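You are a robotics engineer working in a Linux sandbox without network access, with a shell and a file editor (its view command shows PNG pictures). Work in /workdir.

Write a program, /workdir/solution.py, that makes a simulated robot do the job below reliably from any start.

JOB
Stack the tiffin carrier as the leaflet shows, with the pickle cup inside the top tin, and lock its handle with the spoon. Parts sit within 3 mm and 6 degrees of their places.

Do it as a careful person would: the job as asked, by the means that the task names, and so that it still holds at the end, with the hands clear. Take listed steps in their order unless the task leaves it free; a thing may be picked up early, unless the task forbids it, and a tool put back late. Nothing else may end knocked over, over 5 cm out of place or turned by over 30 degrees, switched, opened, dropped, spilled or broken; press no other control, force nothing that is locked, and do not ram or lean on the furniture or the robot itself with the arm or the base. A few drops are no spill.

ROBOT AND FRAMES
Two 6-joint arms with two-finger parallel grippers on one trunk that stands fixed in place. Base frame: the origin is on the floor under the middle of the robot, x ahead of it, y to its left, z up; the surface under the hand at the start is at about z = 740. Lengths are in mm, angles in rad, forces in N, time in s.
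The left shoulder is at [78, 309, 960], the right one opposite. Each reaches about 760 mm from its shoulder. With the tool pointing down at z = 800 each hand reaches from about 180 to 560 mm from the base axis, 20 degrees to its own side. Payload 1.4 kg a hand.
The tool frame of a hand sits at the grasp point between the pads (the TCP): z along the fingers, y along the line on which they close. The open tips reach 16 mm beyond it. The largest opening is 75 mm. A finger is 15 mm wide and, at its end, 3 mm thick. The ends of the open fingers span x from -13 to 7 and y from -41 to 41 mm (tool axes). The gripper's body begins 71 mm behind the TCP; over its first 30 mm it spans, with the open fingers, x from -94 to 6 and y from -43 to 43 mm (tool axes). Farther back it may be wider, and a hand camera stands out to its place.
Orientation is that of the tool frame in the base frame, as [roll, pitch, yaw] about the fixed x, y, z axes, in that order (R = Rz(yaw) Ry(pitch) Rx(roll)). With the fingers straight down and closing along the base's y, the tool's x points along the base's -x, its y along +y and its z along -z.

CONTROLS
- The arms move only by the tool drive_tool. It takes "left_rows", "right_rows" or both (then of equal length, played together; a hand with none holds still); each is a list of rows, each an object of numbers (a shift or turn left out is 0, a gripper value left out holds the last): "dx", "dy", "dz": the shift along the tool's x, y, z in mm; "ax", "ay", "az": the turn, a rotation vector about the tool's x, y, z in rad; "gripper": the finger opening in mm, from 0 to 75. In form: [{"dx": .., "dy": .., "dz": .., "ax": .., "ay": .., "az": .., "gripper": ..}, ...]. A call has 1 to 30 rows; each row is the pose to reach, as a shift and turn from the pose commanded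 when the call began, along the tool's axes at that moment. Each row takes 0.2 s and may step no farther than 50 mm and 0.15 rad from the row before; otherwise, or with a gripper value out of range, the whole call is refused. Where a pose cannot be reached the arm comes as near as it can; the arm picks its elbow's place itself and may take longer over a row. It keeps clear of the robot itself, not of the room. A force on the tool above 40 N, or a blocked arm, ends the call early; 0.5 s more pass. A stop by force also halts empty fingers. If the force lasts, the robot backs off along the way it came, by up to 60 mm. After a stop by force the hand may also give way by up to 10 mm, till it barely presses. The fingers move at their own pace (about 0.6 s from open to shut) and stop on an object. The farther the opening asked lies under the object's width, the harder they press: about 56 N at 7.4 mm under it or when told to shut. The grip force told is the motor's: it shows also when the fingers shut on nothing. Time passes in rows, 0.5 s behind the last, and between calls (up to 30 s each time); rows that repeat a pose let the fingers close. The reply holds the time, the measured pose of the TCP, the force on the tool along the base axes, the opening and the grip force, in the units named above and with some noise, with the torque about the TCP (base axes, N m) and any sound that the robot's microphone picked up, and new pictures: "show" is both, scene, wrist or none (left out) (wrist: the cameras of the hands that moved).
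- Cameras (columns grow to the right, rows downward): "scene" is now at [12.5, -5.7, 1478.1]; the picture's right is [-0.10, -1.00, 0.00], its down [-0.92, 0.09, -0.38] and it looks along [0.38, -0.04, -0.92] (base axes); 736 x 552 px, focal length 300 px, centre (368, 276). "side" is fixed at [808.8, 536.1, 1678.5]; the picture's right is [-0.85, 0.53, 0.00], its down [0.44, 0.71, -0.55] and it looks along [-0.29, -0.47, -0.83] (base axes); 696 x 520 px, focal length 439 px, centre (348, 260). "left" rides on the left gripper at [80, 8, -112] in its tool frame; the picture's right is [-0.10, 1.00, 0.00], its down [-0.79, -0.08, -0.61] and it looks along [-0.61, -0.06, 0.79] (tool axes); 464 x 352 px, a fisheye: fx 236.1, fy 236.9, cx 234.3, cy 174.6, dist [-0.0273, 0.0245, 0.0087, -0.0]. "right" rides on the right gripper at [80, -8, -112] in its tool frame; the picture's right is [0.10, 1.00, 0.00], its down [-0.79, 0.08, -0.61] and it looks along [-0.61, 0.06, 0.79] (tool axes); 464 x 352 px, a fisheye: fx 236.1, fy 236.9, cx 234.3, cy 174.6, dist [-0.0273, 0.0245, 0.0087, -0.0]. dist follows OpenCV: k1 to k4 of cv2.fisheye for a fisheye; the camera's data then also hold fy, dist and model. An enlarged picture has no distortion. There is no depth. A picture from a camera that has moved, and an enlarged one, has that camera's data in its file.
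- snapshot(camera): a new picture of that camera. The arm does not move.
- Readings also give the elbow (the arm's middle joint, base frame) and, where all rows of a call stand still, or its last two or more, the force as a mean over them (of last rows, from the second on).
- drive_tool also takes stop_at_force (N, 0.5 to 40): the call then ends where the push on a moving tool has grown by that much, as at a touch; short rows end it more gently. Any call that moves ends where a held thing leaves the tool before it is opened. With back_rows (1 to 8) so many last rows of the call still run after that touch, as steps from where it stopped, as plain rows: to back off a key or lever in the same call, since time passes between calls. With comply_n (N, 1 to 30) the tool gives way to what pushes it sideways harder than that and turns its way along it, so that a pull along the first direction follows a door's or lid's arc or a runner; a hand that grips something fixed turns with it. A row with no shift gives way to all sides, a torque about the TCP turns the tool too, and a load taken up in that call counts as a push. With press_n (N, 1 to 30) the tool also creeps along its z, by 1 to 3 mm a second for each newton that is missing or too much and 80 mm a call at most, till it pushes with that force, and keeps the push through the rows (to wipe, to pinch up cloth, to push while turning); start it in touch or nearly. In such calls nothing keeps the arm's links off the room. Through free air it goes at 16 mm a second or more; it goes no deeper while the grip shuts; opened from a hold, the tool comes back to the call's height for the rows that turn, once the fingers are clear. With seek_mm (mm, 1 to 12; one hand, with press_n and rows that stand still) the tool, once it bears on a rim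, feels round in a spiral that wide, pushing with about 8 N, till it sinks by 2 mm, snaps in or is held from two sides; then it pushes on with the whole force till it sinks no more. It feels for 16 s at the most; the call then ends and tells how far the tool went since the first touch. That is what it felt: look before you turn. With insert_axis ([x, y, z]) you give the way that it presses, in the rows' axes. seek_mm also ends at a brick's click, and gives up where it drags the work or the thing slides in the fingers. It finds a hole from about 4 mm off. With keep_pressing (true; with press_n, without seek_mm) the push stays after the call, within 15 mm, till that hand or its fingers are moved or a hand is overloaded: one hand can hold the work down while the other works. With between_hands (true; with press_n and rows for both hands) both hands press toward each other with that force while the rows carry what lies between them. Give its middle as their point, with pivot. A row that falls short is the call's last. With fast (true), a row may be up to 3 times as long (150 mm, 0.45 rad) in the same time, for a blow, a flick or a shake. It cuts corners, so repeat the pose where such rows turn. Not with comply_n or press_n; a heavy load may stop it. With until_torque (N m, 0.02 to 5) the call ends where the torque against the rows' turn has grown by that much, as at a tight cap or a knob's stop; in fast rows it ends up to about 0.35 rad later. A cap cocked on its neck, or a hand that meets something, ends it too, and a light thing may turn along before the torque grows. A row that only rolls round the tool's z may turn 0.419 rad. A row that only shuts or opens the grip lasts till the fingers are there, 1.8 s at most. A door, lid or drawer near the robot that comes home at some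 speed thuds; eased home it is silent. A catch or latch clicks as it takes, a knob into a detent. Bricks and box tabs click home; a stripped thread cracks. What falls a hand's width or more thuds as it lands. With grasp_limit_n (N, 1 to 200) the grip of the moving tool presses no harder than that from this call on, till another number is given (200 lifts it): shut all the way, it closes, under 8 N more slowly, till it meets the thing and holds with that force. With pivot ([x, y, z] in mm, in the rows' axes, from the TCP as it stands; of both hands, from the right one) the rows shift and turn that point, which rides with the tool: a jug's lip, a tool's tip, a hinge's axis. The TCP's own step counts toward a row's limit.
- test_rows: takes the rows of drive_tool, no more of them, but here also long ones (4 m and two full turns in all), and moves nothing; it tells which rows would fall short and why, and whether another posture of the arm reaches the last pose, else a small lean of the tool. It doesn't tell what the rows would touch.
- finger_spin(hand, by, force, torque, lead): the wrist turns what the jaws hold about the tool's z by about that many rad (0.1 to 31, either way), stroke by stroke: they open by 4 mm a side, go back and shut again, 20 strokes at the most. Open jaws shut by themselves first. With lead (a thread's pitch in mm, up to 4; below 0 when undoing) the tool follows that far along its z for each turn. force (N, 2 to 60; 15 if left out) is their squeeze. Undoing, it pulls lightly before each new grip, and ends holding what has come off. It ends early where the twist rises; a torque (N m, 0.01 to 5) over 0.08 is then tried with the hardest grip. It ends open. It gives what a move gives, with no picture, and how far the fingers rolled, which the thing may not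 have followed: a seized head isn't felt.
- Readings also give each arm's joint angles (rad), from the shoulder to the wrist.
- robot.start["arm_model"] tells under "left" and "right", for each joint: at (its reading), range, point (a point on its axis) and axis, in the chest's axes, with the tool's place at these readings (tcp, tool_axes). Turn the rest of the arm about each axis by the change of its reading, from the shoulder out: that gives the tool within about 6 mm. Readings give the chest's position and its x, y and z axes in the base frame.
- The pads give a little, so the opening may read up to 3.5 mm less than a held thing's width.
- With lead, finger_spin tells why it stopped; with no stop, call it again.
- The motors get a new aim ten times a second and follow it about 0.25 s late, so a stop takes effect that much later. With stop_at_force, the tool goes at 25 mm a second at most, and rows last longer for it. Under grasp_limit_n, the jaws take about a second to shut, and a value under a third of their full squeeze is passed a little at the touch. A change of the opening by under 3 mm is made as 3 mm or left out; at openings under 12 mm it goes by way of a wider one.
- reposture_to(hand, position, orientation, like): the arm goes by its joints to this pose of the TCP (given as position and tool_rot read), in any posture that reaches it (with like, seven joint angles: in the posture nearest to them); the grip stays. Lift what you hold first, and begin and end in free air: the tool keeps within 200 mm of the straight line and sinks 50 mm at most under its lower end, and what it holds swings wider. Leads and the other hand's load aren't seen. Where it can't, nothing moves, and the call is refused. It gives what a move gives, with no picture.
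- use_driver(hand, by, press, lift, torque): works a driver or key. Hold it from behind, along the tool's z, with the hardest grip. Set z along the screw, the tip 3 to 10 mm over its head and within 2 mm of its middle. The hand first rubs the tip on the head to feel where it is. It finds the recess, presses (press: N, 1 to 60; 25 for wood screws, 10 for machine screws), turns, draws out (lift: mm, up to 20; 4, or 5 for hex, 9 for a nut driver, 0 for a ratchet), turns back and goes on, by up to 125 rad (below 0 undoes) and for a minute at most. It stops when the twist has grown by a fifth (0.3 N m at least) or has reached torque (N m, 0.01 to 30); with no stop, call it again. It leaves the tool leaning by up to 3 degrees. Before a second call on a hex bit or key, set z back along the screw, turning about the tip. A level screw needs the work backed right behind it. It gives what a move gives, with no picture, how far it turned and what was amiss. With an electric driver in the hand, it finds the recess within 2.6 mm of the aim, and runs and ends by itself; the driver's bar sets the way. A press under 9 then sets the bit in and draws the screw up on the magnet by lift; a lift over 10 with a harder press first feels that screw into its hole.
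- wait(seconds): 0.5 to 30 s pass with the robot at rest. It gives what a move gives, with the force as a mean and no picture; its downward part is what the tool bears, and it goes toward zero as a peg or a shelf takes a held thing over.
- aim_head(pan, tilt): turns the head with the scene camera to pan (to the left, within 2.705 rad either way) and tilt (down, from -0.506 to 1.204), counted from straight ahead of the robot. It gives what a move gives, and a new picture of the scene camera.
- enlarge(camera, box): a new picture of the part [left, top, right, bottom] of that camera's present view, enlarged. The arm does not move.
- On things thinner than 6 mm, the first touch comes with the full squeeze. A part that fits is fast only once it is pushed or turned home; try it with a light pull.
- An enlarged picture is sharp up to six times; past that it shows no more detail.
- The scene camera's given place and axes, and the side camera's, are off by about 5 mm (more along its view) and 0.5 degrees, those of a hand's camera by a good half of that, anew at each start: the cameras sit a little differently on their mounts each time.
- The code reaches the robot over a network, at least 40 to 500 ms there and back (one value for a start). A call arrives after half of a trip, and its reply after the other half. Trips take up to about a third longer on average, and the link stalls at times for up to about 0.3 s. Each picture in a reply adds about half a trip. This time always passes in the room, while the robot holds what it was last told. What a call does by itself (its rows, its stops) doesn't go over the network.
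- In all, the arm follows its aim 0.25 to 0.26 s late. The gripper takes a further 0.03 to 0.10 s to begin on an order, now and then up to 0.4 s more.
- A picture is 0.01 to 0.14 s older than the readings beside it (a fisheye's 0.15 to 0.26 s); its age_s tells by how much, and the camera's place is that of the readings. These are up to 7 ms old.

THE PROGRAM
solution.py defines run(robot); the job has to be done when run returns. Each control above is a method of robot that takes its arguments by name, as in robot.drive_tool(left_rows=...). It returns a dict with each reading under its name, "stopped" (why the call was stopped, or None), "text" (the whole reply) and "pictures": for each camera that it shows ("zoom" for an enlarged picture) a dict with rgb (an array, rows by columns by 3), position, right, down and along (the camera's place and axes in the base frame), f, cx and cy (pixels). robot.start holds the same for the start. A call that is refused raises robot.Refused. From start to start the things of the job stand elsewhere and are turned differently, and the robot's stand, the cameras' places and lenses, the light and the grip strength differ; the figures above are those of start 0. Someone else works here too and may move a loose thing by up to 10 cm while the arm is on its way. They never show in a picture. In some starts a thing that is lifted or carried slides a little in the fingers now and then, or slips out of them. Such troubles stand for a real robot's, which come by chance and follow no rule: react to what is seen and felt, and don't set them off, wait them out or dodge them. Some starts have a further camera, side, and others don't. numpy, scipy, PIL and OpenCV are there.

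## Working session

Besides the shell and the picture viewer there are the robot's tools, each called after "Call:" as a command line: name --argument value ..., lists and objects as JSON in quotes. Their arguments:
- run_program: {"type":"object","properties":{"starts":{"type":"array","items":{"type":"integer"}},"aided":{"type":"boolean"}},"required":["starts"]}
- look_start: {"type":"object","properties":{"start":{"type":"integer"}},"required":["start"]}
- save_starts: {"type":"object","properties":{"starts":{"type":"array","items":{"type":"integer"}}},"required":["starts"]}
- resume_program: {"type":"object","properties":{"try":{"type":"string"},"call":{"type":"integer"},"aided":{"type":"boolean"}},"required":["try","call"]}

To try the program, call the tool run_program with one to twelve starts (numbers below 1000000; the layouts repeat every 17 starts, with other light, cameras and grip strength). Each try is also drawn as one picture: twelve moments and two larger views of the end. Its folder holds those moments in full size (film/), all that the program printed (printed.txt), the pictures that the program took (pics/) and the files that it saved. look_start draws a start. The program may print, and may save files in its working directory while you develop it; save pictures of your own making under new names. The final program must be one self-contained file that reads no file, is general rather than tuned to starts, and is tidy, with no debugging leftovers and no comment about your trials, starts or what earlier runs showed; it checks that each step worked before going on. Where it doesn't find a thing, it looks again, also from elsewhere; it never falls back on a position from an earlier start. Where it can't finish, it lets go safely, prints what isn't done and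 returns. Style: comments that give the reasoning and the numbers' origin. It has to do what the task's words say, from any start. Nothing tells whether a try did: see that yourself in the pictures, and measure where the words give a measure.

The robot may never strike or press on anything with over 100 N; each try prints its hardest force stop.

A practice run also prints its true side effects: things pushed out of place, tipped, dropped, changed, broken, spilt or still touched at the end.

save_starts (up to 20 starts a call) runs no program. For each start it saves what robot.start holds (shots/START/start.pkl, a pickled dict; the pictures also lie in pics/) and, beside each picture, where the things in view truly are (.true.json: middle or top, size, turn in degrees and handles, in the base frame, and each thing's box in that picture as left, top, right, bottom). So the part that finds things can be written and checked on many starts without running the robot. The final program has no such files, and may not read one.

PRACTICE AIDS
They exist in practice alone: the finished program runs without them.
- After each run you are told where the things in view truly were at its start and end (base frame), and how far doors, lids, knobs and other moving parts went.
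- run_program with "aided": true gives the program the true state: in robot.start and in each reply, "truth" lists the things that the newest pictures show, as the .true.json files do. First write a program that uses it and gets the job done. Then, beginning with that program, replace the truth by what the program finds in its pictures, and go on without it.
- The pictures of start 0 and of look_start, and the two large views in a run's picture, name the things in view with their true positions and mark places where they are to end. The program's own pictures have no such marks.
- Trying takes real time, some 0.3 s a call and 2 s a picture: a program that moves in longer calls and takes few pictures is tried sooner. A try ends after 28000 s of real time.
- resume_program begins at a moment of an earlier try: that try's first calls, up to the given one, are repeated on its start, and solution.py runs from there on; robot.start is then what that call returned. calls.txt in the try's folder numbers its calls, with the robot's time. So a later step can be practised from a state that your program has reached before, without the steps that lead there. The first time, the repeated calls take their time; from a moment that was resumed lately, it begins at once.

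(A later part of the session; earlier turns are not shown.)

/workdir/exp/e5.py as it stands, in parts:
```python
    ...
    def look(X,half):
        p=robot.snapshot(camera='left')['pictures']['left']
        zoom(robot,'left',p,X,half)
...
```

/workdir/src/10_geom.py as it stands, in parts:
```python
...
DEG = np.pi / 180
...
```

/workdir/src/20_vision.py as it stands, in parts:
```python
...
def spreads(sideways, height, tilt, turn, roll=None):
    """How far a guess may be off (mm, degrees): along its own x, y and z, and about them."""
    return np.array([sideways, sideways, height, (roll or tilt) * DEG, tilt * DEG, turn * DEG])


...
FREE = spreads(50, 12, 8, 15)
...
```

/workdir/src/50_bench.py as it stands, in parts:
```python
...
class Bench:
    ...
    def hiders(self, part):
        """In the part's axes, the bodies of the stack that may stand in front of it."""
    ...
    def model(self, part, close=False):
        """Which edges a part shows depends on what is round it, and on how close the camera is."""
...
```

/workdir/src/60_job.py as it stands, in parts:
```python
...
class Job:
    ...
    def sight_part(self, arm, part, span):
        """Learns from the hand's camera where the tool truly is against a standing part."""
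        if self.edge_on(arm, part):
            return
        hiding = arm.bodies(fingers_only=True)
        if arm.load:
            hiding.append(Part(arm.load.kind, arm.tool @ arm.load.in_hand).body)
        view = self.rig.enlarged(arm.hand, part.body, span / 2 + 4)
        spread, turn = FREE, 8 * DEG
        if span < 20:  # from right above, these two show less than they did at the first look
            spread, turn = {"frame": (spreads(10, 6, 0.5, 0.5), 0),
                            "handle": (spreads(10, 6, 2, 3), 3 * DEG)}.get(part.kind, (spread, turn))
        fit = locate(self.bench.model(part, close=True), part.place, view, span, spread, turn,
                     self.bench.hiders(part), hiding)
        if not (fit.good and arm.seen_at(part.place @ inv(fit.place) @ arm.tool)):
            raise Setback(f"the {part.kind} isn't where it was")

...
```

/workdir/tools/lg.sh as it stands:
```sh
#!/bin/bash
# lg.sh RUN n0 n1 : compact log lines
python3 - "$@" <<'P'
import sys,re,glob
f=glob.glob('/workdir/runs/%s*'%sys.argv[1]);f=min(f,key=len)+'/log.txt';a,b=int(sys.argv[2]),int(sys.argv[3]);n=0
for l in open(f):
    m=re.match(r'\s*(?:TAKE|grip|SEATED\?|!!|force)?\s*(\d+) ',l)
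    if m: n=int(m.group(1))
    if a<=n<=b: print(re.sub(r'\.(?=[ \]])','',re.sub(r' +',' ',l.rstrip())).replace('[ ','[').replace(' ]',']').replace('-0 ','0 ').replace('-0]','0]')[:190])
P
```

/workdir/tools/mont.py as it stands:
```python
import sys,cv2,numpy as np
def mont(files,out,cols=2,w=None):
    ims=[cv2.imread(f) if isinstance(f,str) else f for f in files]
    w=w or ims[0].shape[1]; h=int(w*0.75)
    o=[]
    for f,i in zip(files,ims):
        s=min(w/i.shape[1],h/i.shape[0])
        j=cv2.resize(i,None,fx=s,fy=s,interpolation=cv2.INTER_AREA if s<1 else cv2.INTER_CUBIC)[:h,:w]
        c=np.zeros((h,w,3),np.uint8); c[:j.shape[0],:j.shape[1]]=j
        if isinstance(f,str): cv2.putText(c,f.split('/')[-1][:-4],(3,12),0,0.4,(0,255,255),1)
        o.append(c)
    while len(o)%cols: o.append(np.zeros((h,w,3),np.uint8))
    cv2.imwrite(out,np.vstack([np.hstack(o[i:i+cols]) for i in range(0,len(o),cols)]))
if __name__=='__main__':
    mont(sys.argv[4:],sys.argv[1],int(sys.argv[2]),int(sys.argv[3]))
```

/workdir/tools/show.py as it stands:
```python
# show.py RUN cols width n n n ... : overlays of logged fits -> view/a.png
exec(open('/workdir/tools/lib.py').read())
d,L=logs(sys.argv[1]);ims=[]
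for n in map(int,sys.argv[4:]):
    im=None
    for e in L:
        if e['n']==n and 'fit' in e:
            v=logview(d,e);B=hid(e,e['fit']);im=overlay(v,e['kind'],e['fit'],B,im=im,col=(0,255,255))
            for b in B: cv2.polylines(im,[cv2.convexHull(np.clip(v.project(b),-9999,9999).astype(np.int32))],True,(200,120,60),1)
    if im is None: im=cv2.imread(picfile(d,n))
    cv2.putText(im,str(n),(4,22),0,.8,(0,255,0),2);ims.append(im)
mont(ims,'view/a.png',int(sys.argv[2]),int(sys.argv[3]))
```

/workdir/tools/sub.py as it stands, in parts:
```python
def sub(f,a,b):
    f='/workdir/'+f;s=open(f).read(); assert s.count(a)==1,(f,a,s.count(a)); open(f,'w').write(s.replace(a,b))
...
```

```bash
cd /workdir; cat tools/t_chain.py; cat tools/lib.py | head -80; cat dev/hooks.py
```

```text
# t_chain.py KIND [patch]: re-runs each approach's sightings in a chain, with present code
import os;os.environ['OMP_NUM_THREADS']=os.environ['OPENBLAS_NUM_THREADS']='1'
exec(open('/workdir/tools/lib.py').read())
if len(sys.argv)>2: exec(open(sys.argv[2]).read())
cv2.setNumThreads(0)
C=[]
for d in sorted(glob.glob('runs/03[69]_*')+glob.glob('runs/04*')):
    if not os.path.exists(d+'/log.pkl'): continue
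    L=pickle.load(open(d+'/log.pkl','rb'));S={x['n']:x for x in L if x['who']=='seen'}
    for e in L:
        if e['who']=='sight_part' and e['kind']==sys.argv[1] and e['n'] in S:
            if e['a'][0]>20: C.append((d,[]))
            C[-1][1].append((e,S[e['n']]))
def one(i):
    d,ch=C[i];o=None;out=[]
    for e,s in ch:
        was=e['fit']@inv(e['guess'])@s['tool'];R=s['reading']
        now=was if o is None else pose(R[:3,3]+o[0],rot(o[1])@R[:3,:3]);fix=now@inv(was)
        v=logview(d,e);v.place=fix@v.place;k=dict(e['k']);k['bodies']=[apply(fix,b) for b in k['bodies']]
        f=locate(e['kind'],e['guess'],v,*e['a'],**k);o=offset(R,e['guess']@inv(f.place)@now)
        out.append(np.r_[f.share,o[0],o[1]/DEG])
    return np.array(out)
R=multiprocessing.Pool().map(one,range(len(C)))
D=[np.diff(r[:,1:],axis=0) for r in R]
for (d,ch),r,O in zip(C,R,D):
    if len(O) and (norm(O[:,:3]).max()>3.5 or norm(O[:,3:]).max()>2 or r[:,0].min()<.56): print(d,[e['n'] for e,_ in ch],np.round(r[:,0],2).tolist(),norm(O[:,:3]),norm(O[:,3:]))
O=np.vstack(D);print(len(O),'rms shift %.2f turn %.2f'%(np.sqrt(np.mean(norm(O[:,:3])**2)),np.sqrt(np.mean(norm(O[:,3:])**2))),'share %.3f'%np.vstack(R)[:,0].mean())
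import pickle,json,time,glob,sys,os
os.chdir('/workdir')
for f in sorted(glob.glob('src/[1-3]*.py')): exec(compile(open(f).read(),f,'exec'))
np.set_printoptions(precision=1,suppress=True,linewidth=190)
sys.path.insert(0,'tools')
from mont import mont
def load(f):
    j=json.load(open(f[:-4]+'.json'));j['rgb']=cv2.imread(f)[...,::-1].copy();return j
def view_of(f):
    p=load(f);return View(p,camera_place(p))
def overlay(view,kind,place,bodies=(),im=None,k=1,col=(0,255,0)):
    if im is None:
        im=np.clip(view.rgb[...,::-1]*1.2,0,255).astype(np.uint8).copy()
        if k!=1: im=cv2.resize(im,None,fx=k,fy=k,interpolation=cv2.INTER_CUBIC)
    d=Drawn(kind,place,view,bodies)
    for p,a in zip(d.pixels,d.along):
        q=lambda x:tuple(np.rint(((x+.5)*k-.5)*16).astype(int).tolist())
        cv2.line(im,q(p-a*.6),q(p+a*.6),col,1,cv2.LINE_AA,4)
    return im
def cal(kind):
    return [(P,View(load(f),C),f) for k,P,f,C in pickle.load(open('tools/cal.pkl','rb')) if k==kind]
FLAT=(50,50,.01,1e-4,1e-4,.3)
def crop(im,view,pts,k=1,m=10):
    p=view.project(pts)*k;a=np.maximum(p.min(0)-m,0).astype(int);b=(p.max(0)+m).astype(int);return im[a[1]:b[1],a[0]:b[0]]
def sharp_score(kind,C,spread=FLAT):
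    s=0
    for P,v,*b in C:
        b=b[0] if b and not isinstance(b[0],str) else []
        fit=refine(kind,P,[(v,b)],spread,(1.6,1.0,.8));d=Drawn(kind,fit.place,v,b);sc=v.scale_at(d.points.mean(0))
        o,h=find_steps(v,d,1.2*sc);s+=np.mean((h>0)/(1+(o/sc/.3)**2))
    return s/len(C)
def tune(kind,make,p,C,spread=FLAT,steps=(.6,.3,.15)):
    def ev(p):
        EDGES[kind]=lambda eye:make(eye,**p);return sharp_score(kind,C,spread)
    best=ev(p);print(round(best,3))
    for st in steps:
        for rep in range(3):
            ch=False
            for k in p:
                for sg in(1,-1):
                    moved=False
                    while True:
                        q={**p,k:round(p[k]+sg*st,2)};e=ev(q)
                        if e>best+1e-4: best,p,ch,moved=e,q,True,True
                        else: break
                    if moved: break
            if not ch: break
    print(round(best,3),p);ev(p);return p
def logs(run):
    d=min(glob.glob('runs/%s*'%run),key=len);return d,pickle.load(open(d+'/log.pkl','rb'))
def logview(d,e): return View(load('%s/pics/%03d_zoom.png'%(d,e['n'])),e['cam'])
def hid(e,P): return [apply(P,b) for b in e['k'].get('riders',())]+list(e['k'].get('bodies',()))
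def plot(series,w=600,h=450,title=''):
    im=np.full((h,w,3),255,np.uint8);A=np.vstack([np.c_[x,y] for x,y in series]);lo,hi=A.min(0),A.max(0);hi=hi+1e-9
    f=lambda p:(((p-lo)/(hi-lo)*[w-60,50-h])+[45,h-25]).astype(np.int32)
    for ax in(0,1):
        st=10**np.floor(np.log10((hi-lo)[ax]/2));st*=1 if (hi-lo)[ax]/st<10 else 2
        for g in np.arange(np.ceil(lo[ax]/st)*st,hi[ax],st):
            a,b=lo.copy(),hi.copy();a[ax]=b[ax]=g;cv2.line(im,f(a),f(b),(220,220,220));cv2.putText(im,'%g'%round(g,4),f(a)+([-8,15] if ax==0 else [-40,4]),0,.4,(0,0,0))
    for (x,y),c in zip(series,itertools.cycle([(200,0,0),(0,150,0),(0,0,220),(0,150,200),(150,0,150)])):
        P=f(np.c_[x,y]);cv2.polylines(im,[P],False,c,1,cv2.LINE_AA)
        for p in P: cv2.circle(im,p,2,c,-1)
    cv2.putText(im,title,(60,16),0,.5,(0,0,0));return im
def picfile(d,n):
    C=[l.split() for l in open(d+'/calls.txt')];C=[int(c[0]) for c in C if c[3] in('enlarge','snapshot','aim_head')]
    F=sorted((f for f in glob.glob(d+'/pics/*.png') if '/000_' not in f),key=lambda f:int(f.split('/')[-1].split('_')[0]));return F[C.index(n)-len(C)]
def logview(d,e): return View(load(picfile(d,e['n'])),e['cam'])


# DEV HOOKS
import pickle, time, traceback, sys, builtins, base64
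np.set_printoptions(precision=1, suppress=True, linewidth=200)
LOG = []; STATES = {}; _logf = []
def log(*a):
    if not _logf: _logf.append(open('log.txt', 'w'))
    builtins.print(*a, file=_logf[0], flush=True)
def print(*a, **k):
    log(Proxy.n, *a); builtins.print(Proxy.n, *[str(x)[:110] for x in a])
class Proxy:
    n = 0; t = 0.0; last = None; F = np.zeros(3); truth = {}
    def __init__(s, r): s.r = r; s.start = r.start; s.Refused = r.Refused
    def __getattr__(s, k):
        f = getattr(s.r, k)
        def g(**a):
            out = f(**a); Proxy.n += 1; Proxy.last = out
            if out.get('time'): Proxy.t = out['time']
            if k == 'reposture_to': log('   reposture', Proxy.n, np.array(a['position']), out[a['hand'] + '_position'], out['stopped'])
            if k == 'drive_tool':
                h = 'left' if 'left_rows' in a else 'right'
                Proxy.F = np.array(out[h + '_wrist_force'])
                odd = [l for l in out['text'].split('\n') if 'out of reach' in l or not l.startswith(('left', 'right', 'chest', 'head', 'time', 'stops so far'))]
                if out['stopped'] or odd: log('   !!', Proxy.n, out['stopped'], odd)
                if norm(Proxy.F) > 12: log('   force', Proxy.n, Proxy.F, out[h + '_position'])
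            return out
        return g
NAMES = {'tiffin frame': 'frame', 'tiffin tin': 'tin', 'tin lid': 'lid', 'pickle cup': 'cup', 'carrying handle': 'handle', 'locking spoon': 'spoon'}
def true_of(kind, place):
    kind = kind.split()[0]
    T = [t for t in (Proxy.last or {}).get('truth') or [] if NAMES.get(t['name']) == kind]
    if not T: return ''
    t = min(T, key=lambda t: norm(np.array(t['centre']) - place[:3, 3] - Z * HEIGHT[kind] / 2))
    return 'T %d %d %.0f y%d t%d' % (*t['centre'][:2], t['centre'][2] - t['size'][2] / 2 * (kind != 'spoon'), t['yaw'], t['tilt'])
def note(who, kind, guess, view, fit, a=(), k={}):
    LOG.append(dict(n=getattr(view, 'n', Proxy.n), who=who, kind=kind, guess=guess, cam=view.place, a=a, k=k, fit=fit.place, share=fit.share, truth=(Proxy.last or {}).get('truth')))
    d, r = offset(guess, fit.place)
    log(' %3d %-10s %-6s %.2f/%.2f %s t%.1f y%.0f d%s r%s F%s %s' % (Proxy.n, who, kind, fit.share, fit.seen, fit.place[:3, 3], tilt_of(fit.place) / DEG, yaw_of(fit.place) / DEG, d, r / DEG, np.rint(Proxy.F).astype(int), true_of(kind, fit.place)))
_locate = locate
def locate(kind, guess, view, span, spread=FREE, turn=8 * DEG, riders=(), bodies=()):
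    fit = _locate(kind, guess, view, span, spread, turn, riders, bodies)
    note(sys._getframe(1).f_code.co_name, kind, guess, view, fit, (span, spread, turn), dict(riders=riders, bodies=bodies))
    return fit
_triangulate = triangulate
def triangulate(place, sights, span, spread):
    fit = _triangulate(place, sights, span, spread)
    note('stereo', 'spoon', place, sights[1][1], fit, (span, spread), dict(bodies=sights[1][2]))
    if JOB:
        P = inv(JOB[0].bench.spoon_seat()) @ fit.place
        log('       tip', apply(P, -100 * X[None])[0], 'bowl', apply(P, BOWL * X[None])[0], 'rot', rotvec(P[:3, :3]) / DEG, 'shown %.0f' % shank_shown(fit.place[None], *sights[1][1:])[0])
    return fit
JOB = []
def after(cls, name, f):
    o = getattr(cls, name)
    def g(*a, **k):
        r = o(*a, **k); f(r, *a, **k); return r
    setattr(cls, name, g)
def before(cls, name, f):
    o = getattr(cls, name)
    def g(*a, **k):
        f(*a, **k); return o(*a, **k)
    setattr(cls, name, g)
SUMMARY = []
before(Job, "achieve", lambda s, *a: JOB.insert(0, s))
def _take(s, m, *a, **k):
    SUMMARY.append('%s@%d' % (m.part.kind[:3], Proxy.n))
    log('TAKE', Proxy.n, 't=%.0f' % Proxy.t, m.part.kind, m.hand, m.part.place[:3, 3], '->', m.goal[:3, 3], 'lean %.0f cost %.1f' % (m.grasp.family[1] / DEG, m.cost), np.array(m.grasp.family[0]))
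before(Job, 'close_on', _take)
after(Rig, 'enlarged', lambda r, *a, **k: setattr(r, 'n', Proxy.n))
after(Arm, 'grip', lambda r, s, o, **k: log('   grip', Proxy.n, o, '->', s.opening, 'shift', s.shift, 'skew', s.skew / DEG, 'sag', s.sag * 1000, 'F', Proxy.F))
after(Arm, 'seen_at', lambda r, s, t: LOG.append(dict(n=Proxy.n, who='seen', hand=s.hand, reading=s.reading, tool=t, load=s.load and s.load.kind)))
after(Job, 'sight_load', lambda r, s, arm: log('     in hand off', *[v * k for v, k in zip(offset(inv(arm.load.grasp.tool), arm.load.in_hand), (1, 1 / DEG))]))
before(Bench, 'accept', lambda s, p: log('SEATED?', Proxy.n, len(s.layers), p.kind, *[v * k for v, k in zip(offset(s.seat(), p.place), (1, 1 / DEG))]))
after(Bench, 'accept', lambda r, s, p: (SUMMARY.append('ok' if r else 'NO'), log('   ->', r)))
def freeze(o, memo):
    if isinstance(o, (Plan, Proxy)): return None
    if isinstance(o, dict): return {k: (('shape', v.shape) if k == 'rgb' else freeze(v, memo)) for k, v in o.items() if k not in ('pictures', 'truth')}
    if isinstance(o, list): return [freeze(v, memo) for v in o]
    if type(o).__name__ in globals() and hasattr(o, '__dict__'):
        if id(o) not in memo:
            memo[id(o)] = d = {'__c': type(o).__name__}; d.update(freeze(o.__dict__, memo))
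        return memo[id(o)]
    return o
def thaw(o, memo):
    if isinstance(o, list): return [thaw(v, memo) for v in o]
    if not isinstance(o, dict): return o
    if '__c' not in o: return {k: (np.zeros(v[1], np.uint8) if k == 'rgb' else thaw(v, memo)) for k, v in o.items()}
    if id(o) not in memo:
        c = globals()[o['__c']]; memo[id(o)] = x = c.__new__(c); x.__dict__.update({k: thaw(v, memo) for k, v in o.items() if k != '__c'})
    return memo[id(o)]
for _n in ('add_layer', 'lock'):
    if hasattr(Job, _n): before(Job, _n, lambda s, *a: STATES.__setitem__(Proxy.n, pickle.dumps(freeze(s, {}))))
def revive(robot, blob, n):
    job = thaw(pickle.loads(base64.b64decode(blob)), {}); job.rig.robot = robot; Proxy.n = n
    job.bench.plan = Plan(job.rig.overview()); return job
_run = run
def run(robot):
    try: _run(Proxy(robot))
    except Exception: builtins.print(traceback.format_exc()[-700:]); log(traceback.format_exc())
    pickle.dump(LOG, open('log.pkl', 'wb')); pickle.dump(STATES, open('states.pkl', 'wb'))
    builtins.print(' '.join(SUMMARY), 'cpu %.0f' % time.process_time())
```

```bash
cd /workdir; cat src/40_arm.py
```

```text
# ------------------------------------------------------------------- robot


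class Setback(Exception):
    """A step didn't go as planned; the job looks again and tries anew."""


class Load:
    """A part in a hand: its kind, its grasp, its pose in tool axes, and how to get rid of it."""

    def __init__(self, kind, grasp, origin, reading):
        self.kind, self.grasp = kind, grasp
        self.in_hand = inv(grasp.tool)
        self.origin = origin  # where it was taken; None once it had better stay where it is
        self.origin_reading = reading


class Arm:
    """One arm: turns poses into rows, and lands where it should in spite of joint friction.

    A pose has three forms: the aim that is commanded, the reading of the motors, and where
    the tool truly is by the last picture.
    """

    # Friction makes each joint trail its aim by about this dead band, and move in small
    # jumps. Aims that swing through the band and die away centre the joints, to about 0.5 mm
    # at the tool. The elbow swings against the shoulder, so the tool itself barely stirs.
    DEAD_BAND = np.array([3.5, 9, 7, 4, 4, 4]) / 1000
    SWINGS = np.outer([2.6, -2.2, 1.85, -1.55, 1.3, -1.1, 0.9, -0.75, 0],
                      DEAD_BAND * [1, 1, -1, 1, 1, 1])
    STIFFNESS = np.array([80, 80, 80, 10, 10, 10]) * 1000.0  # N mm per rad, from force and give

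    def __init__(self, rig, hand):
        self.rig, self.hand, self.load = rig, hand, None
        self.aim, self.aim_is_sure = self.reading, True
        self.sag = np.zeros(6)  # aim less reading, by joint, with the friction centred
        self.shift, self.skew = np.zeros(3), np.zeros(3)  # true pose less reading
        self.mount = inv(self.reading) @ camera_place(rig.lenses[hand])
        self.way_out = None  # the reading to back out to, while the tool can't simply be lifted

    @property
    def reading(self):
        reply = self.rig.reply
        return pose(reply[self.hand + "_position"],
                    Rotation.from_euler("xyz", reply[self.hand + "_tool_rot"]).as_matrix())

    @property
    def tool(self):
        return pose(self.reading[:3, 3] + self.shift, rot(self.skew) @ self.reading[:3, :3])

    @property
    def opening(self):
        return self.rig.reply[self.hand + "_opening"]

    @property
    def force(self):
        return np.array(self.rig.reply[self.hand + "_wrist_force"])

    def seen_at(self, tool):
        """Takes this as the true pose, if the readings can be that far off; tells if so."""
        shift, skew = offset(self.reading, tool)
        credible = norm(shift[:2]) < 45 and abs(shift[2]) < 33 and norm(skew) < 14 * DEG
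        if credible:
            self.shift, self.skew = shift, skew
        return credible

    def reading_for(self, tool, share=1.0):
        return pose(tool[:3, 3] - share * self.shift, rot(-share * self.skew) @ tool[:3, :3])

    def bodies(self, fingers_only=False):
        bodies = [apply(self.tool, body) for body in gripper_bodies(self.opening, fingers_only)]
        return bodies if fingers_only else bodies + link_bodies(self.hand, self.reading)

    def rows_for(self, aims):
        return [dict(zip(("dx", "dy", "dz", "ax", "ay", "az"),
                         np.r_[step[:3, 3], rotvec(step[:3, :3])].tolist()))
                for step in inv(self.aim) @ aims]

    def play(self, aims, opening=None, **options):
        """Runs through aims, a row each; returns why it ended early, or None."""
        for first in range(0, len(aims), 30):
            batch = np.array(aims[first:first + 30])
            rows = self.rows_for(batch)
            if opening is not None:
                rows[0]["gripper"] = float(opening)
            reply = self.rig.robot.drive_tool(**{self.hand + "_rows": rows}, **options)
            start, self.aim, self.rig.reply = self.aim, batch[-1], reply
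            if reply["stopped"] or "out of reach" in reply["text"]:
                self.aim, self.aim_is_sure = self.reading, False
                # A stop resets the aim; where the robot shuns itself, it stays where it got to.
                short = re.search(r"row (\d+): the arm would meet.*?short by ([\d.]+)", reply["text"])
                if short and not reply["stopped"]:
                    before, row = [start, *batch][int(short[1]) - 1:][:2]
                    length = max(norm(offset(before, row)[0]), float(short[2]), 0.1)
                    self.aim = between(row, before, float(short[2]) / length)
                return reply["stopped"] or "out of reach"
        return None

    def aims_at(self, joints):
        return off_plate(tools_at(self.hand, np.clip(joints + self.sag, JOINT_LOW, JOINT_HIGH)),
                         self.opening)

    def follow(self, readings, stride, **options):
        """Moves so that the readings follow a chain; returns why it ended early, or None."""
        joints = joints_for(self.hand, np.array([self.reading, *readings]))
        # Each joint is led by its dead band, or the tool would swerve as they set off in turn.
        rates = np.diff(joints, axis=0) * len(readings)
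        aims = self.aims_at(joints[1:] + 0.9 * self.DEAD_BAND * np.clip(rates / 0.004, -1, 1))
        rows = paced(np.array([self.aim, *aims]), stride)
        return self.play(rows + rows[-1:], **options)  # the last row lets it arrive

    def insist(self, stopped):
        if stopped:
            raise Setback(f"the {self.hand} arm was stopped: {stopped}")

    def glide(self, tool, stride=10, slack=np.inf, loose=Z):
        """A straight move of the true tool, then settling till it reads within slack."""
        goal = self.reading_for(tool)
        if apart(self.reading, goal) > 3 or slack == np.inf:
            self.insist(self.follow(straight(self.reading, goal), stride))
        joints = joints_for(self.hand, goal)
        for _ in range(3):
            if apart(self.reading, goal, loose) < slack:
                break
            self.insist(self.play(self.aims_at(joints + self.SWINGS)))
            # The limit keeps the aim from creeping on and on where the tool bears on something.
            self.sag = np.clip(self.sag + 0.5 * (joints - joints_for(self.hand, self.reading)),
                               -0.022, 0.022)

    def press_down(self, force):
        """Bears down with this force, and lets up again.

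        Each joint's aim is set ahead by as much as the force bends it, so nothing pushes sideways.
        """
        joints = joints_for(self.hand, self.reading)
        heights = tools_at(self.hand, joints + 1e-4 * np.eye(7, 6))[:, 2, 3]
        give = (heights[6] - heights[:6]) / 1e-4 / self.STIFFNESS
        eased, asked = self.aim, 0.0

        def ramp(to):
            levels = np.linspace(asked, to, int(abs(to - asked) / 2.5) + 2)[1:]
            return tools_at(self.hand,
                            joints_for(self.hand, eased) + np.outer([*levels, to, to, to], give))

        for _ in range(4):
            missing = force - self.force[2]
            if missing < 1.5 or asked > 1.3 * force or self.play(ramp(asked + 0.8 * missing)):
                break
            asked += 0.8 * missing
        self.insist(self.play(paced(np.array([self.aim, eased]), 6) + [eased] * 2))

    def back_out(self):
        way_out, self.way_out = self.way_out, None
        if way_out is not None:
            self.insist(self.follow(straight(self.reading, way_out), 10))

    def rise_to(self, height):
        """Goes straight up. After a stop the aim is uncertain, so it is set anew in free air."""
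        self.glide(shifted(self.tool, Z * max(height - self.tool[2, 3], 0)))
        if not self.aim_is_sure:
            aim, reply = self.aims_at(joints_for(self.hand, self.reading))[0], self.rig.reply
            self.rig.reply = self.rig.robot.reposture_to(
                hand=self.hand, position=aim[:3, 3].tolist(),
                orientation=Rotation.from_matrix(aim[:3, :3]).as_euler("xyz").tolist(),
                like=reply[self.hand + "_joint angles"])
            self.aim, self.aim_is_sure = aim, True

    def travel(self, tool, solids, opening=None):
        """A long move round the obstacles. The error seen at its start fades on the way."""
        if opening and abs(opening - self.opening) > 3:
            self.grip(opening)  # the robot keeps clear of itself by the opening it sets out with
        width, load = self.opening, self.load
        balls = laden_balls(width, load.kind, load.in_hand) if load else gripper_balls(width)
        chain = route(self.hand, self.tool, tool, balls, solids)
        if chain is None:
            raise Setback(f"no free way for the {self.hand} arm")
        along = effort(chain)
        shares = np.clip(1 - along / max(along[-1], 400), 0, 1)
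        readings = [self.reading_for(*pair) for pair in zip(chain, shares)]
        self.shift, self.skew = self.shift * shares[-1], self.skew * shares[-1]
        self.sag *= 0.5  # much of it belongs to the posture that is left behind
        self.insist(self.follow(readings, 25 if load else 40))

    def grip(self, opening, **options):
        self.play([self.aim] * 3, opening, **options)

    def measure_mount(self):
        """Finds where the hand's camera sits, by the open fingertips; tells if it did."""
        view = self.rig.enlarged(self.hand, apply(self.tool, corners((0, 0, -10), (5, 55, 26))), 6)
        fit = locate("fingers", self.tool, view, 14, spreads(10, 10, 0.2, 0.2), turn=0)
        if fit.share > 0.6:
            self.mount = inv(fit.place) @ view.place
        return fit.share > 0.9


class Rig:
    """The robot: its arms, its last readings, and enlarged views from its cameras."""

    def __init__(self, robot):
        self.robot, self.reply = robot, robot.start
        self.lenses = {name: robot.snapshot(camera=name)["pictures"][name]
                       for name in ("scene", *ARM_FOOT)}
        self.arms = {hand: Arm(self, hand) for hand in ARM_FOOT}
        self.head = camera_place(self.lenses["scene"])

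    def overview(self):
        return View(self.robot.snapshot(camera="scene")["pictures"]["scene"], self.head)

    def camera(self, name):
        return self.head if name == "scene" else self.arms[name].tool @ self.arms[name].mount

    def enlarged(self, name, points, margin):
        """A view that holds the points with margin mm round them."""
        lens = self.lenses[name]
        local = apply(inv(self.camera(name)), points)
        local = (local[:, None] + margin * np.array([X, -X, Y, -Y])).reshape(-1, 3)
        if name == "scene":
            offsets = local[:, :2] / local[:, 2:]
        else:  # the fisheye's radius grows with the angle, to within a percent
            offsets = unit(local[:, :2]) * np.arctan2(norm(local[:, :2]), local[:, 2])[:, None]
        pixels = offsets * lens["f"] + [lens["cx"], lens["cy"]]
        size = np.array(lens["rgb"].shape[1::-1])
        # Undone, the fisheye's outermost columns would swamp the rest of the picture.
        border = np.array([0 if name == "scene" else 30, 0])
        low = np.clip(pixels.min(axis=0), border, size - border - 40)
        high = np.clip(pixels.max(axis=0), low + 40, size - border)
        reply = self.robot.enlarge(camera=name, box=np.r_[low, high].tolist())
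        return View(reply["pictures"]["zoom"], self.camera(name))
```

```bash
cd /workdir; sed -e "s/e\['kind'\]==sys.argv\[1\] and/e['kind']=='spoon' and e['guess'][2,3]>850 and/" tools/t_chain.py > tools/t_chainb.py
cat > /tmp/p0.py <<'E'
pass
E
cat > /tmp/p1.py <<'E'
_l=locate
def locate(kind,guess,view,span,spread=FREE,turn=8*DEG,**k):
    if span<20: spread,turn=spreads(10,6,0.5,0.5),0
    return _l(kind,guess,view,span,spread,turn,**k)
E
time python3 tools/t_chainb.py spoon /tmp/p0.py | cut -c1-200 | tail -50; time python3 tools/t_chainb.py spoon /tmp/p1.py | cut -c1-200 | tail -40
```

```text
runs/039_start35 [631, 634, 636, 638] [0.85, 0.9, 0.81, 0.88] [0.7 2.3 3.6] [ 0.4 10.2  5.4]
runs/039_start35 [644, 649, 651, 655] [0.73, 0.9, 0.9, 1.0] [2.5 0.8 1.4] [4.8 0.2 0.2]
runs/039_start38 [503, 507, 510, 512] [0.91, 0.97, 0.94, 0.98] [1.2 3.5 1.6] [0.2 2.3 1. ]
runs/039_start8 [646, 649, 652, 656] [1.0, 1.0, 1.0, 1.0] [2.5 3.5 0.8] [0.3 0.2 0.1]
runs/040_start63 [497, 500, 502, 505] [0.76, 0.87, 0.96, 0.84] [1.8 3.5 1.2] [1.1 1.6 0.8]
runs/041_start72 [781, 784, 787, 790, 792] [0.95, 0.96, 0.96, 0.92, 0.96] [1.4 5.1 1.7 1. ] [0.8 3.1 1.1 0.2]
runs/041_start72 [881, 884, 886, 890, 892, 894] [0.97, 0.91, 0.92, 0.99, 0.99, 0.99] [3.6 1.1 7.3 1.7 1.4] [0.5 0.2 0.7 0.1 0.3]
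runs/043_start80 [574, 576, 579, 584] [0.85, 0.93, 0.95, 0.86] [1.9 4.  0.9] [1.  2.  0.7]
runs/043_start80 [624, 626, 629, 631] [1.0, 1.0, 0.94, 0.89] [0.5 1.  0.8] [0.4 5.3 9.1]
runs/043_start80 [638, 640, 642, 644] [0.98, 1.0, 0.91, 0.91] [1.1 0.4 1.4] [0.4 6.1 7.9]
runs/043_start80 [651, 653, 655, 657] [1.0, 1.0, 0.91, 0.9] [0.3 0.8 1.1] [0.3 6.1 8. ]
runs/043_start80 [664, 666, 668, 670] [0.99, 1.0, 0.89, 0.93] [0.8 0.9 0.7] [0.3 6.1 7.7]
runs/043_start80 [677, 679, 683, 685] [0.98, 1.0, 0.92, 0.91] [0.6 0.7 0.9] [0.5 6.  8.1]
runs/043_start80 [692, 695, 697, 699] [1.0, 1.0, 0.94, 0.89] [1.1 0.4 1. ] [0.4 5.3 8.7]
runs/043_start80 [706, 708, 710, 712] [1.0, 0.98, 0.91, 0.94] [0.7 0.6 1.1] [0.4 6.2 7.8]
runs/043_start84 [510, 512, 514, 516, 519] [0.94, 0.99, 0.92, 0.97, 0.95] [1.1 2.1 2.3 0.6] [0.1 5.8 0.5 0.1]
runs/043_start84 [540, 542, 544, 546] [0.97, 0.99, 0.94, 0.9] [1.3 1.7 1. ] [ 0.1  3.5 10.2]
runs/043_start84 [553, 557, 559, 561] [0.97, 0.95, 0.89, 0.87] [1.1 1.6 1. ] [0.2 5.7 9.3]
runs/043_start84 [568, 572, 574, 576] [0.97, 0.96, 0.94, 0.9] [0.6 0.7 1.4] [0.3 5.  9.5]
runs/043_start84 [583, 585, 587, 589] [0.97, 0.98, 0.94, 0.9] [1.4 1.8 1. ] [0.1 4.9 9. ]
runs/043_start84 [596, 600, 602, 604] [0.97, 0.97, 0.94, 0.88] [0.5 0.4 1. ] [0.2 5.  9.5]
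runs/043_start84 [611, 613, 617, 620] [0.97, 0.97, 0.94, 0.91] [1.1 0.8 0.9] [0.1 4.8 9.5]
runs/043_start86 [516, 518, 521, 524] [0.88, 0.94, 0.92, 0.91] [1.3 3.9 1.2] [0.3 0.7 0.8]
runs/043_start93 [599, 601, 603, 605, 607] [0.95, 0.99, 0.98, 0.89, 0.88] [1.8 0.3 1.2 1.7] [ 0.1  0.2  6.  11.5]
runs/043_start93 [614, 616, 618, 620, 622] [0.99, 0.99, 0.95, 0.89, 0.93] [1.8 0.4 1.8 1.4] [0.2 0.1 5.6 8.3]
296 rms shift 1.58 turn 2.56 share 0.940
runs/039_start8 [646, 649, 652, 656] [1.0, 1.0, 1.0, 1.0] [2.5 3.5 0.9] [0.2 0.2 0.1]
runs/041_start72 [881, 884, 886, 890, 892, 894] [0.97, 0.91, 0.91, 1.0, 0.99, 0.99] [3.7 1.2 6.9 1.5 1.3] [0.3 0.1 0.2 0.2 0.2]
296 rms shift 1.46 turn 0.20 share 0.947
real	0m36.145s
user	1m1.958s
sys	0m1.200s

real	0m26.680s
user	0m48.700s
sys	0m0.815s
```

```bash
cd /workdir; grep -n "span < 20" -A4 src/60_job.py; time python3 tools/t_chain.py "spoon on table" /tmp/p0.py | cut -c1-200 | tail -12; python3 tools/t_chain.py "spoon on table" /tmp/p1.py | cut -c1-200 | tail -12; cat tools/sub.py
```

```text
209:        if span < 20:  # from right above, these two show less than they did at the first look
210-            spread, turn = {"frame": (spreads(10, 6, 0.5, 0.5), 0),
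211-                            "handle": (spreads(10, 6, 2, 3), 3 * DEG)}.get(part.kind, (spread, turn))
212-        fit = locate(self.bench.model(part, close=True), part.place, view, span, spread, turn,
213-                     self.bench.hiders(part), hiding)
runs/043_start81 [465, 467] [0.89, 0.98] [5.3] [0.4]
runs/043_start83 [489, 493, 495, 498] [0.94, 0.93, 0.91, 0.9] [4.9 1.3 1. ] [1.7 0.5 0.3]
runs/043_start83 [677, 679, 682] [0.57, 0.63, 0.75] [ 7.9 14.2] [ 2.7 26.9]
33 rms shift 3.30 turn 4.73 share 0.900
runs/043_start81 [465, 467] [0.89, 0.99] [5.2] [0.2]
runs/043_start83 [489, 493, 495, 498] [0.94, 0.86, 0.91, 0.9] [5.4 1.  1.3] [1.  0.6 0.2]
runs/043_start83 [677, 679, 682] [0.57, 0.65, 0.63] [3.5 4.6] [0.1 0.6]
33 rms shift 2.02 turn 0.39 share 0.896
def sub(f,a,b):
    f='/workdir/'+f;s=open(f).read(); assert s.count(a)==1,(f,a,s.count(a)); open(f,'w').write(s.replace(a,b))
def cut(f,a,b,new):
    """replace from the start of a up to (not including) the start of b"""
    f='/workdir/'+f;s=open(f).read(); assert s.count(a)==1,(f,a,s.count(a)); i=s.index(a); j=s.index(b,i) if b else len(s); open(f,'w').write(s[:i]+new+s[j:])
real	0m9.448s
user	0m15.737s
sys	0m0.306s
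```

```bash
cd /workdir; tools/lg.sh 043_start83 470 560 | grep -v spoon_in_posts | cut -c1-200
```

```text
 grip 471 75 -> 74.9 shift [-0.8 -15.3 -5.8] skew [-1.8 3.2 -1.3] sag [-1.3 -2.9 -2.7 -1 -0.2 0.2] F [0.9 -0.5 2.7]
 475 examine frame 0.83/0.56 [382.1 -30.2 740.2] t0.1 y-96 d[0.1 0.2 0] r[0 0 0] F[0 0 0] T 381 -24 740 y84 t0
 476 examine handle 0.86/0.86 [381.6 -31.3 891] t0.5 y-96 d[-0.9 -1.2 2.7] r[0.1 0.3 -0.2] F[0 0 0] T 382 -25 888 y-96 t0
SEATED? 476 7 handle [-0.9 -1.2 2.7] [0.1 0.3 -0.2]
 -> True
 478 examine spoon 0.14/0.14 [363.5 773.9 744.5] t1.0 y-178 d[-7.4 -10.4 0] r[0 0 -2.7] F[0 0 0] T 203 42 761 y-113 t15
 479 examine spoon 0.20/0.20 [727.1 151.5 744.5] t1.0 y-174 d[-2.7 -3.8 0] r[0 0 1.4] F[0 0 0] T 203 42 761 y-113 t15
 480 examine spoon 0.23/0.23 [625.6 238.1 744.5] t1.0 y-80 d[0.1 0 0] r[0 0 0.2] F[0 0 0] T 203 42 761 y-113 t15
 481 examine spoon 0.12/0.12 [233.6 711.3 744.5] t1.0 y51 d[-2.2 -2.4 0] r[0 0 0.6] F[0 0 0] T 203 42 761 y-113 t15
 483 sight_part handle 0.92/0.59 [379.7 -11.1 896.1] t2.5 y-93 d[-3.5 20.4 7.8] r[2.2 -1.1 2.7] F[-3 -4 -2] T 382 -25 888 y-96 t0
 485 examine spoon on table 0.74/0.74 [207.3 35.5 758.9] t12.5 y-114 d[-2.7 -5.5 -2.1] r[1.3 2.1 -1.2] F[-3 -4 -2] T 203 42 761 y-113 t15
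TAKE 486 t=803 spoon right [207.2 35 761] -> [375.2 -98.7 899] lean 10 cost 5.0 [-15 -45 -52.5]
 grip 487 15 -> 14.9 shift [0 0 0] skew [0 0 0] sag [-0.2 -0.4 -0.3 -0.1 0 0] F [0.3 0.1 0.5]
 489 sight_part spoon on table 0.94/0.50 [200.7 54.8 768] t16.1 y-113 d[-6.5 19.8 7] r[4.5 -2.3 0.8] F[-2 -3 1] T 203 42 761 y-113 t15
 493 sight_part spoon on table 0.93/0.93 [206.4 39 761.9] t15.2 y-112 d[-0.8 4 0.9] r[-1.2 0.3 1.2] F[0 0 -1] T 203 42 761 y-113 t15
 495 sight_part spoon on table 0.91/0.91 [206 35.5 760.4] t14.5 y-114 d[-1.2 0.5 -0.6] r[0.3 0.4 0.1] F[-2 -3 1] T 203 42 761 y-113 t15
 498 sight_part spoon on table 0.90/0.90 [208.1 35.2 761.6] t15.3 y-114 d[0.9 0.2 0.6] r[0 -0.3 -0.2] F[-1 -1 0] T 203 42 761 y-113 t15
 grip 499 0 -> 3.6 shift [7.9 -21.2 -4.9] skew [-3.5 1.9 -1.9] sag [0.9 -4.4 -0.6 -3.6 -0.9 -2.2] F [0.9 0.1 0.5]
 501 sight_load spoon 0.59/0.27 [210.3 31.2 792.4] t12.4 y-117 d[3.3 -3 2.7] r[1.3 1.6 -3.3] F[1 1 -2] T 203 42 790 y-113 t15
 in hand off [0.5 -2.2 -5.7] [-1.6 -2.1 2.9]
 grip 503 75 -> 74.9 shift [0 0 0] skew [0 0 0] sag [-0.4 -0.4 0.3 2 -0.5 -0.7] F [0.1 0.2 -0.2]
 505 sight_part handle 0.74/0.74 [384.6 -36.4 900] t2.7 y-96 d[1.4 -4.9 11.7] r[-2 -1.9 0.5] F[2 0 2] T 382 -25 888 y-96 t0
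 507 sight_part handle 0.74/0.74 [382.8 -30.9 889.2] t0.1 y-96 d[-0.4 0.5 0.8] r[0 -0.1 0.1] F[3 0 2] T 382 -25 888 y-96 t0
 508 sight_load spoon 0.45/0.25 [357.5 -237.7 871.4] t69.7 y-92 d[-2.7 9.4 -34.1] r[-3.6 -24.5 4.5] F[3 0 2] T 356 -248 904 y-96 t76
 in hand off [0.5 -2.2 -5.7] [-1.6 -2.1 2.9]
 509 watch spoon 0.42/0.30 [360.9 -241.5 906.6] t45.0 y-105 d[0.8 5.6 1.2] r[5.7 -0.8 -9] F[3 0 2] T 356 -248 904 y-96 t76
509 Trying again: the spoon isn't seen in the hand
 grip 518 15 -> 14.9 shift [7.9 -21.2 -4.9] skew [-3.5 1.9 -1.9] sag [3.2 7.6 -0.4 -16 5.1 -1.2] F [0.6 0.4 2.1]
 522 examine frame 0.83/0.56 [382.3 -30.3 740.3] t0.1 y-96 d[0.1 -0.1 0.1] r[0 0 0.1] F[0 0 0] T 381 -24 740 y84 t0
 525 examine spoon 0.17/0.17 [727 152.1 744.5] t1.0 y-174 d[-2.8 -3.2 0] r[0 0 1] F[0 0 0] T 203 44 762 y-113 t45
 526 examine spoon 0.24/0.24 [624 237.5 744.5] t1.0 y-81 d[-1.5 -0.6 0] r[0 0 -0.8] F[0 0 0] T 203 44 762 y-113 t45
 527 examine spoon 0.29/0.29 [666.3 604.7 744.5] t1.0 y-149 d[-2.1 1.4 0] r[0 0 -1.1] F[0 0 0] T 203 44 762 y-113 t45
 528 examine spoon 0.24/0.24 [596.8 458.6 744.5] t1.0 y95 d[-1.1 -0.5 0] r[0 0 0.1] F[0 0 0] T 203 44 762 y-113 t45
 grip 529 75 -> 74.6 shift [0 0 0] skew [0 0 0] sag [1.6 3.8 -0.2 -8 2.6 -0.6] F [1.4 -1.3 -0.9]
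 531 sight_part handle 0.91/0.57 [379.6 -10.9 896.1] t2.4 y-93 d[-3.6 20.8 7.7] r[2.1 -1.1 2.7] F[-3 -3 -2] T 382 -25 888 y-96 t0
 533 examine spoon on table 0.27/0.27 [222.6 77.8 745.1] t1.4 y-114 d[-6.8 -14.8 0.6] r[0.1 0.7 1.2] F[-3 -3 -2] T 203 44 762 y-113 t45
 534 examine spoon on table 0.28/0.28 [604.8 399.8 743.5] t2.2 y100 d[-1.7 -35.2 -1] r[1.2 0.1 4.5] F[-3 -3 -2] T 203 44 762 y-113 t45
 535 examine spoon on table 0.19/0.19 [369.8 28.5 741.3] t3.5 y-114 d[-19.9 11.4 -3.2] r[1.3 3 8.3] F[-3 -3 -2] T 203 44 762 y-113 t45
 538 sight_part handle 0.83/0.55 [385 -29.6 893.8] t2.3 y-96 d[1.8 2 5.4] r[-0.6 -2.2 0.6] F[-1 1 0] T 382 -25 888 y-96 t0
 540 examine spoon on table 0.16/0.16 [618.9 221.3 737.1] t8.1 y-59 d[0.5 -13.5 -7.4] r[7.9 4.5 13.5] F[-1 1 0] T 203 44 762 y-113 t45
 541 examine spoon on table 0.28/0.28 [664.3 604.3 745.1] t0.5 y-147 d[-1.2 5.4 0.6] r[0.4 -0.4 -4.5] F[-1 1 0] T 203 44 762 y-113 t45
 542 examine spoon on table 0.10/0.10 [610.8 81.4 744.5] t4.3 y67 d[-4.5 3.6 0] r[-0.5 4.7 -2.7] F[-1 1 0] T 203 44 762 y-113 t45
 545 sight_part handle 0.79/0.79 [373.1 -20.9 886] t1.9 y-93 d[-10.1 10.8 -2.5] r[-0.4 -1.8 2.7] F[-2 -1 -2] T 382 -25 888 y-96 t0
 547 examine spoon on table 0.41/0.41 [867.8 119.3 745.3] t20.6 y93 d[-8.5 -22.8 0.8] r[-0.1 20.6 3.2] F[-2 -1 -2] T 203 44 762 y-113 t45
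 548 examine spoon on table 0.09/0.09 [310.1 -646.6 740.6] t9.9 y174 d[20.8 40.1 -3.9] r[3.3 8.3 18.7] F[-2 -1 -2] T 203 44 762 y-113 t45
 549 examine spoon on table 0.32/0.32 [156 -100.9 744.4] t1.1 y90 d[14.3 -16.9 -0.1] r[0 -0.6 -3] F[-2 -1 -2] T 203 44 762 y-113 t45
 552 sight_part handle 0.00/0.00 [383.2 -31.7 888.4] t0.0 y-96 d[0 0 0] r[0 0 0] F[-4 -2 -2] T 382 -25 888 y-96 t0
 554 examine spoon on table 0.28/0.28 [331.7 794.1 745.3] t0.5 y-178 d[4.5 -9.7 0.8] r[0 -0.5 2.2] F[-4 -2 -2] T 203 44 762 y-113 t45
 555 examine spoon on table 0.28/0.28 [142.2 654.4 745.2] t2.5 y90 d[3.7 -14.3 0.7] r[1.4 0.1 -2.1] F[-4 -2 -2] T 203 44 762 y-113 t45
 556 examine spoon on table 0.21/0.21 [827.4 80.5 744.5] t0.9 y156 d[-37.1 15.2 0] r[0 -0.2 3.5] F[-4 -2 -2] T 203 44 762 y-113 t45
557 Trying again: the spoon isn't in view and in reach
 558 examine frame 0.84/0.57 [382.1 -30.2 740.4] t0.1 y-96 d[-0.2 0.1 0.1] r[0 0 -0.1] F[1 1 0] T 381 -24 740 y84 t0
```

```bash
cd /workdir; python3 - <<'E'
exec(open('tools/sub.py').read())
sub('src/60_job.py','''        if span < 20:  # from right above, these two show less than they did at the first look
            spread, turn = {"frame": (spreads(10, 6, 0.5, 0.5), 0),
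                            "handle": (spreads(10, 6, 2, 3), 3 * DEG)}.get(part.kind, (spread, turn))
        fit = locate(self.bench.model(part, close=True), part.place, view, span, spread, turn,
                     self.bench.hiders(part), hiding)
''','''        # From right above, these show their turn less well than they did at the first look.
        if span < 20 and model in ("frame", "spoon"):
            spread, turn = spreads(10, 6, 0.5, 0.5), 0
        elif span < 20 and model in ("handle", "spoon on table"):
            spread, turn = spreads(10, 6, 2, 3), 3 * DEG
        fit = locate(model, part.place, view, span, spread, turn, self.bench.hiders(part), hiding)
''')
sub('src/60_job.py','''        spread, turn = FREE, 8 * DEG
        # From''','''        model, spread, turn = self.bench.model(part, close=True), FREE, 8 * DEG
        # From''')
E
python3 tools/show.py 043_start83 3 600 498 501 508 509 533
```

```text
(no output)
```

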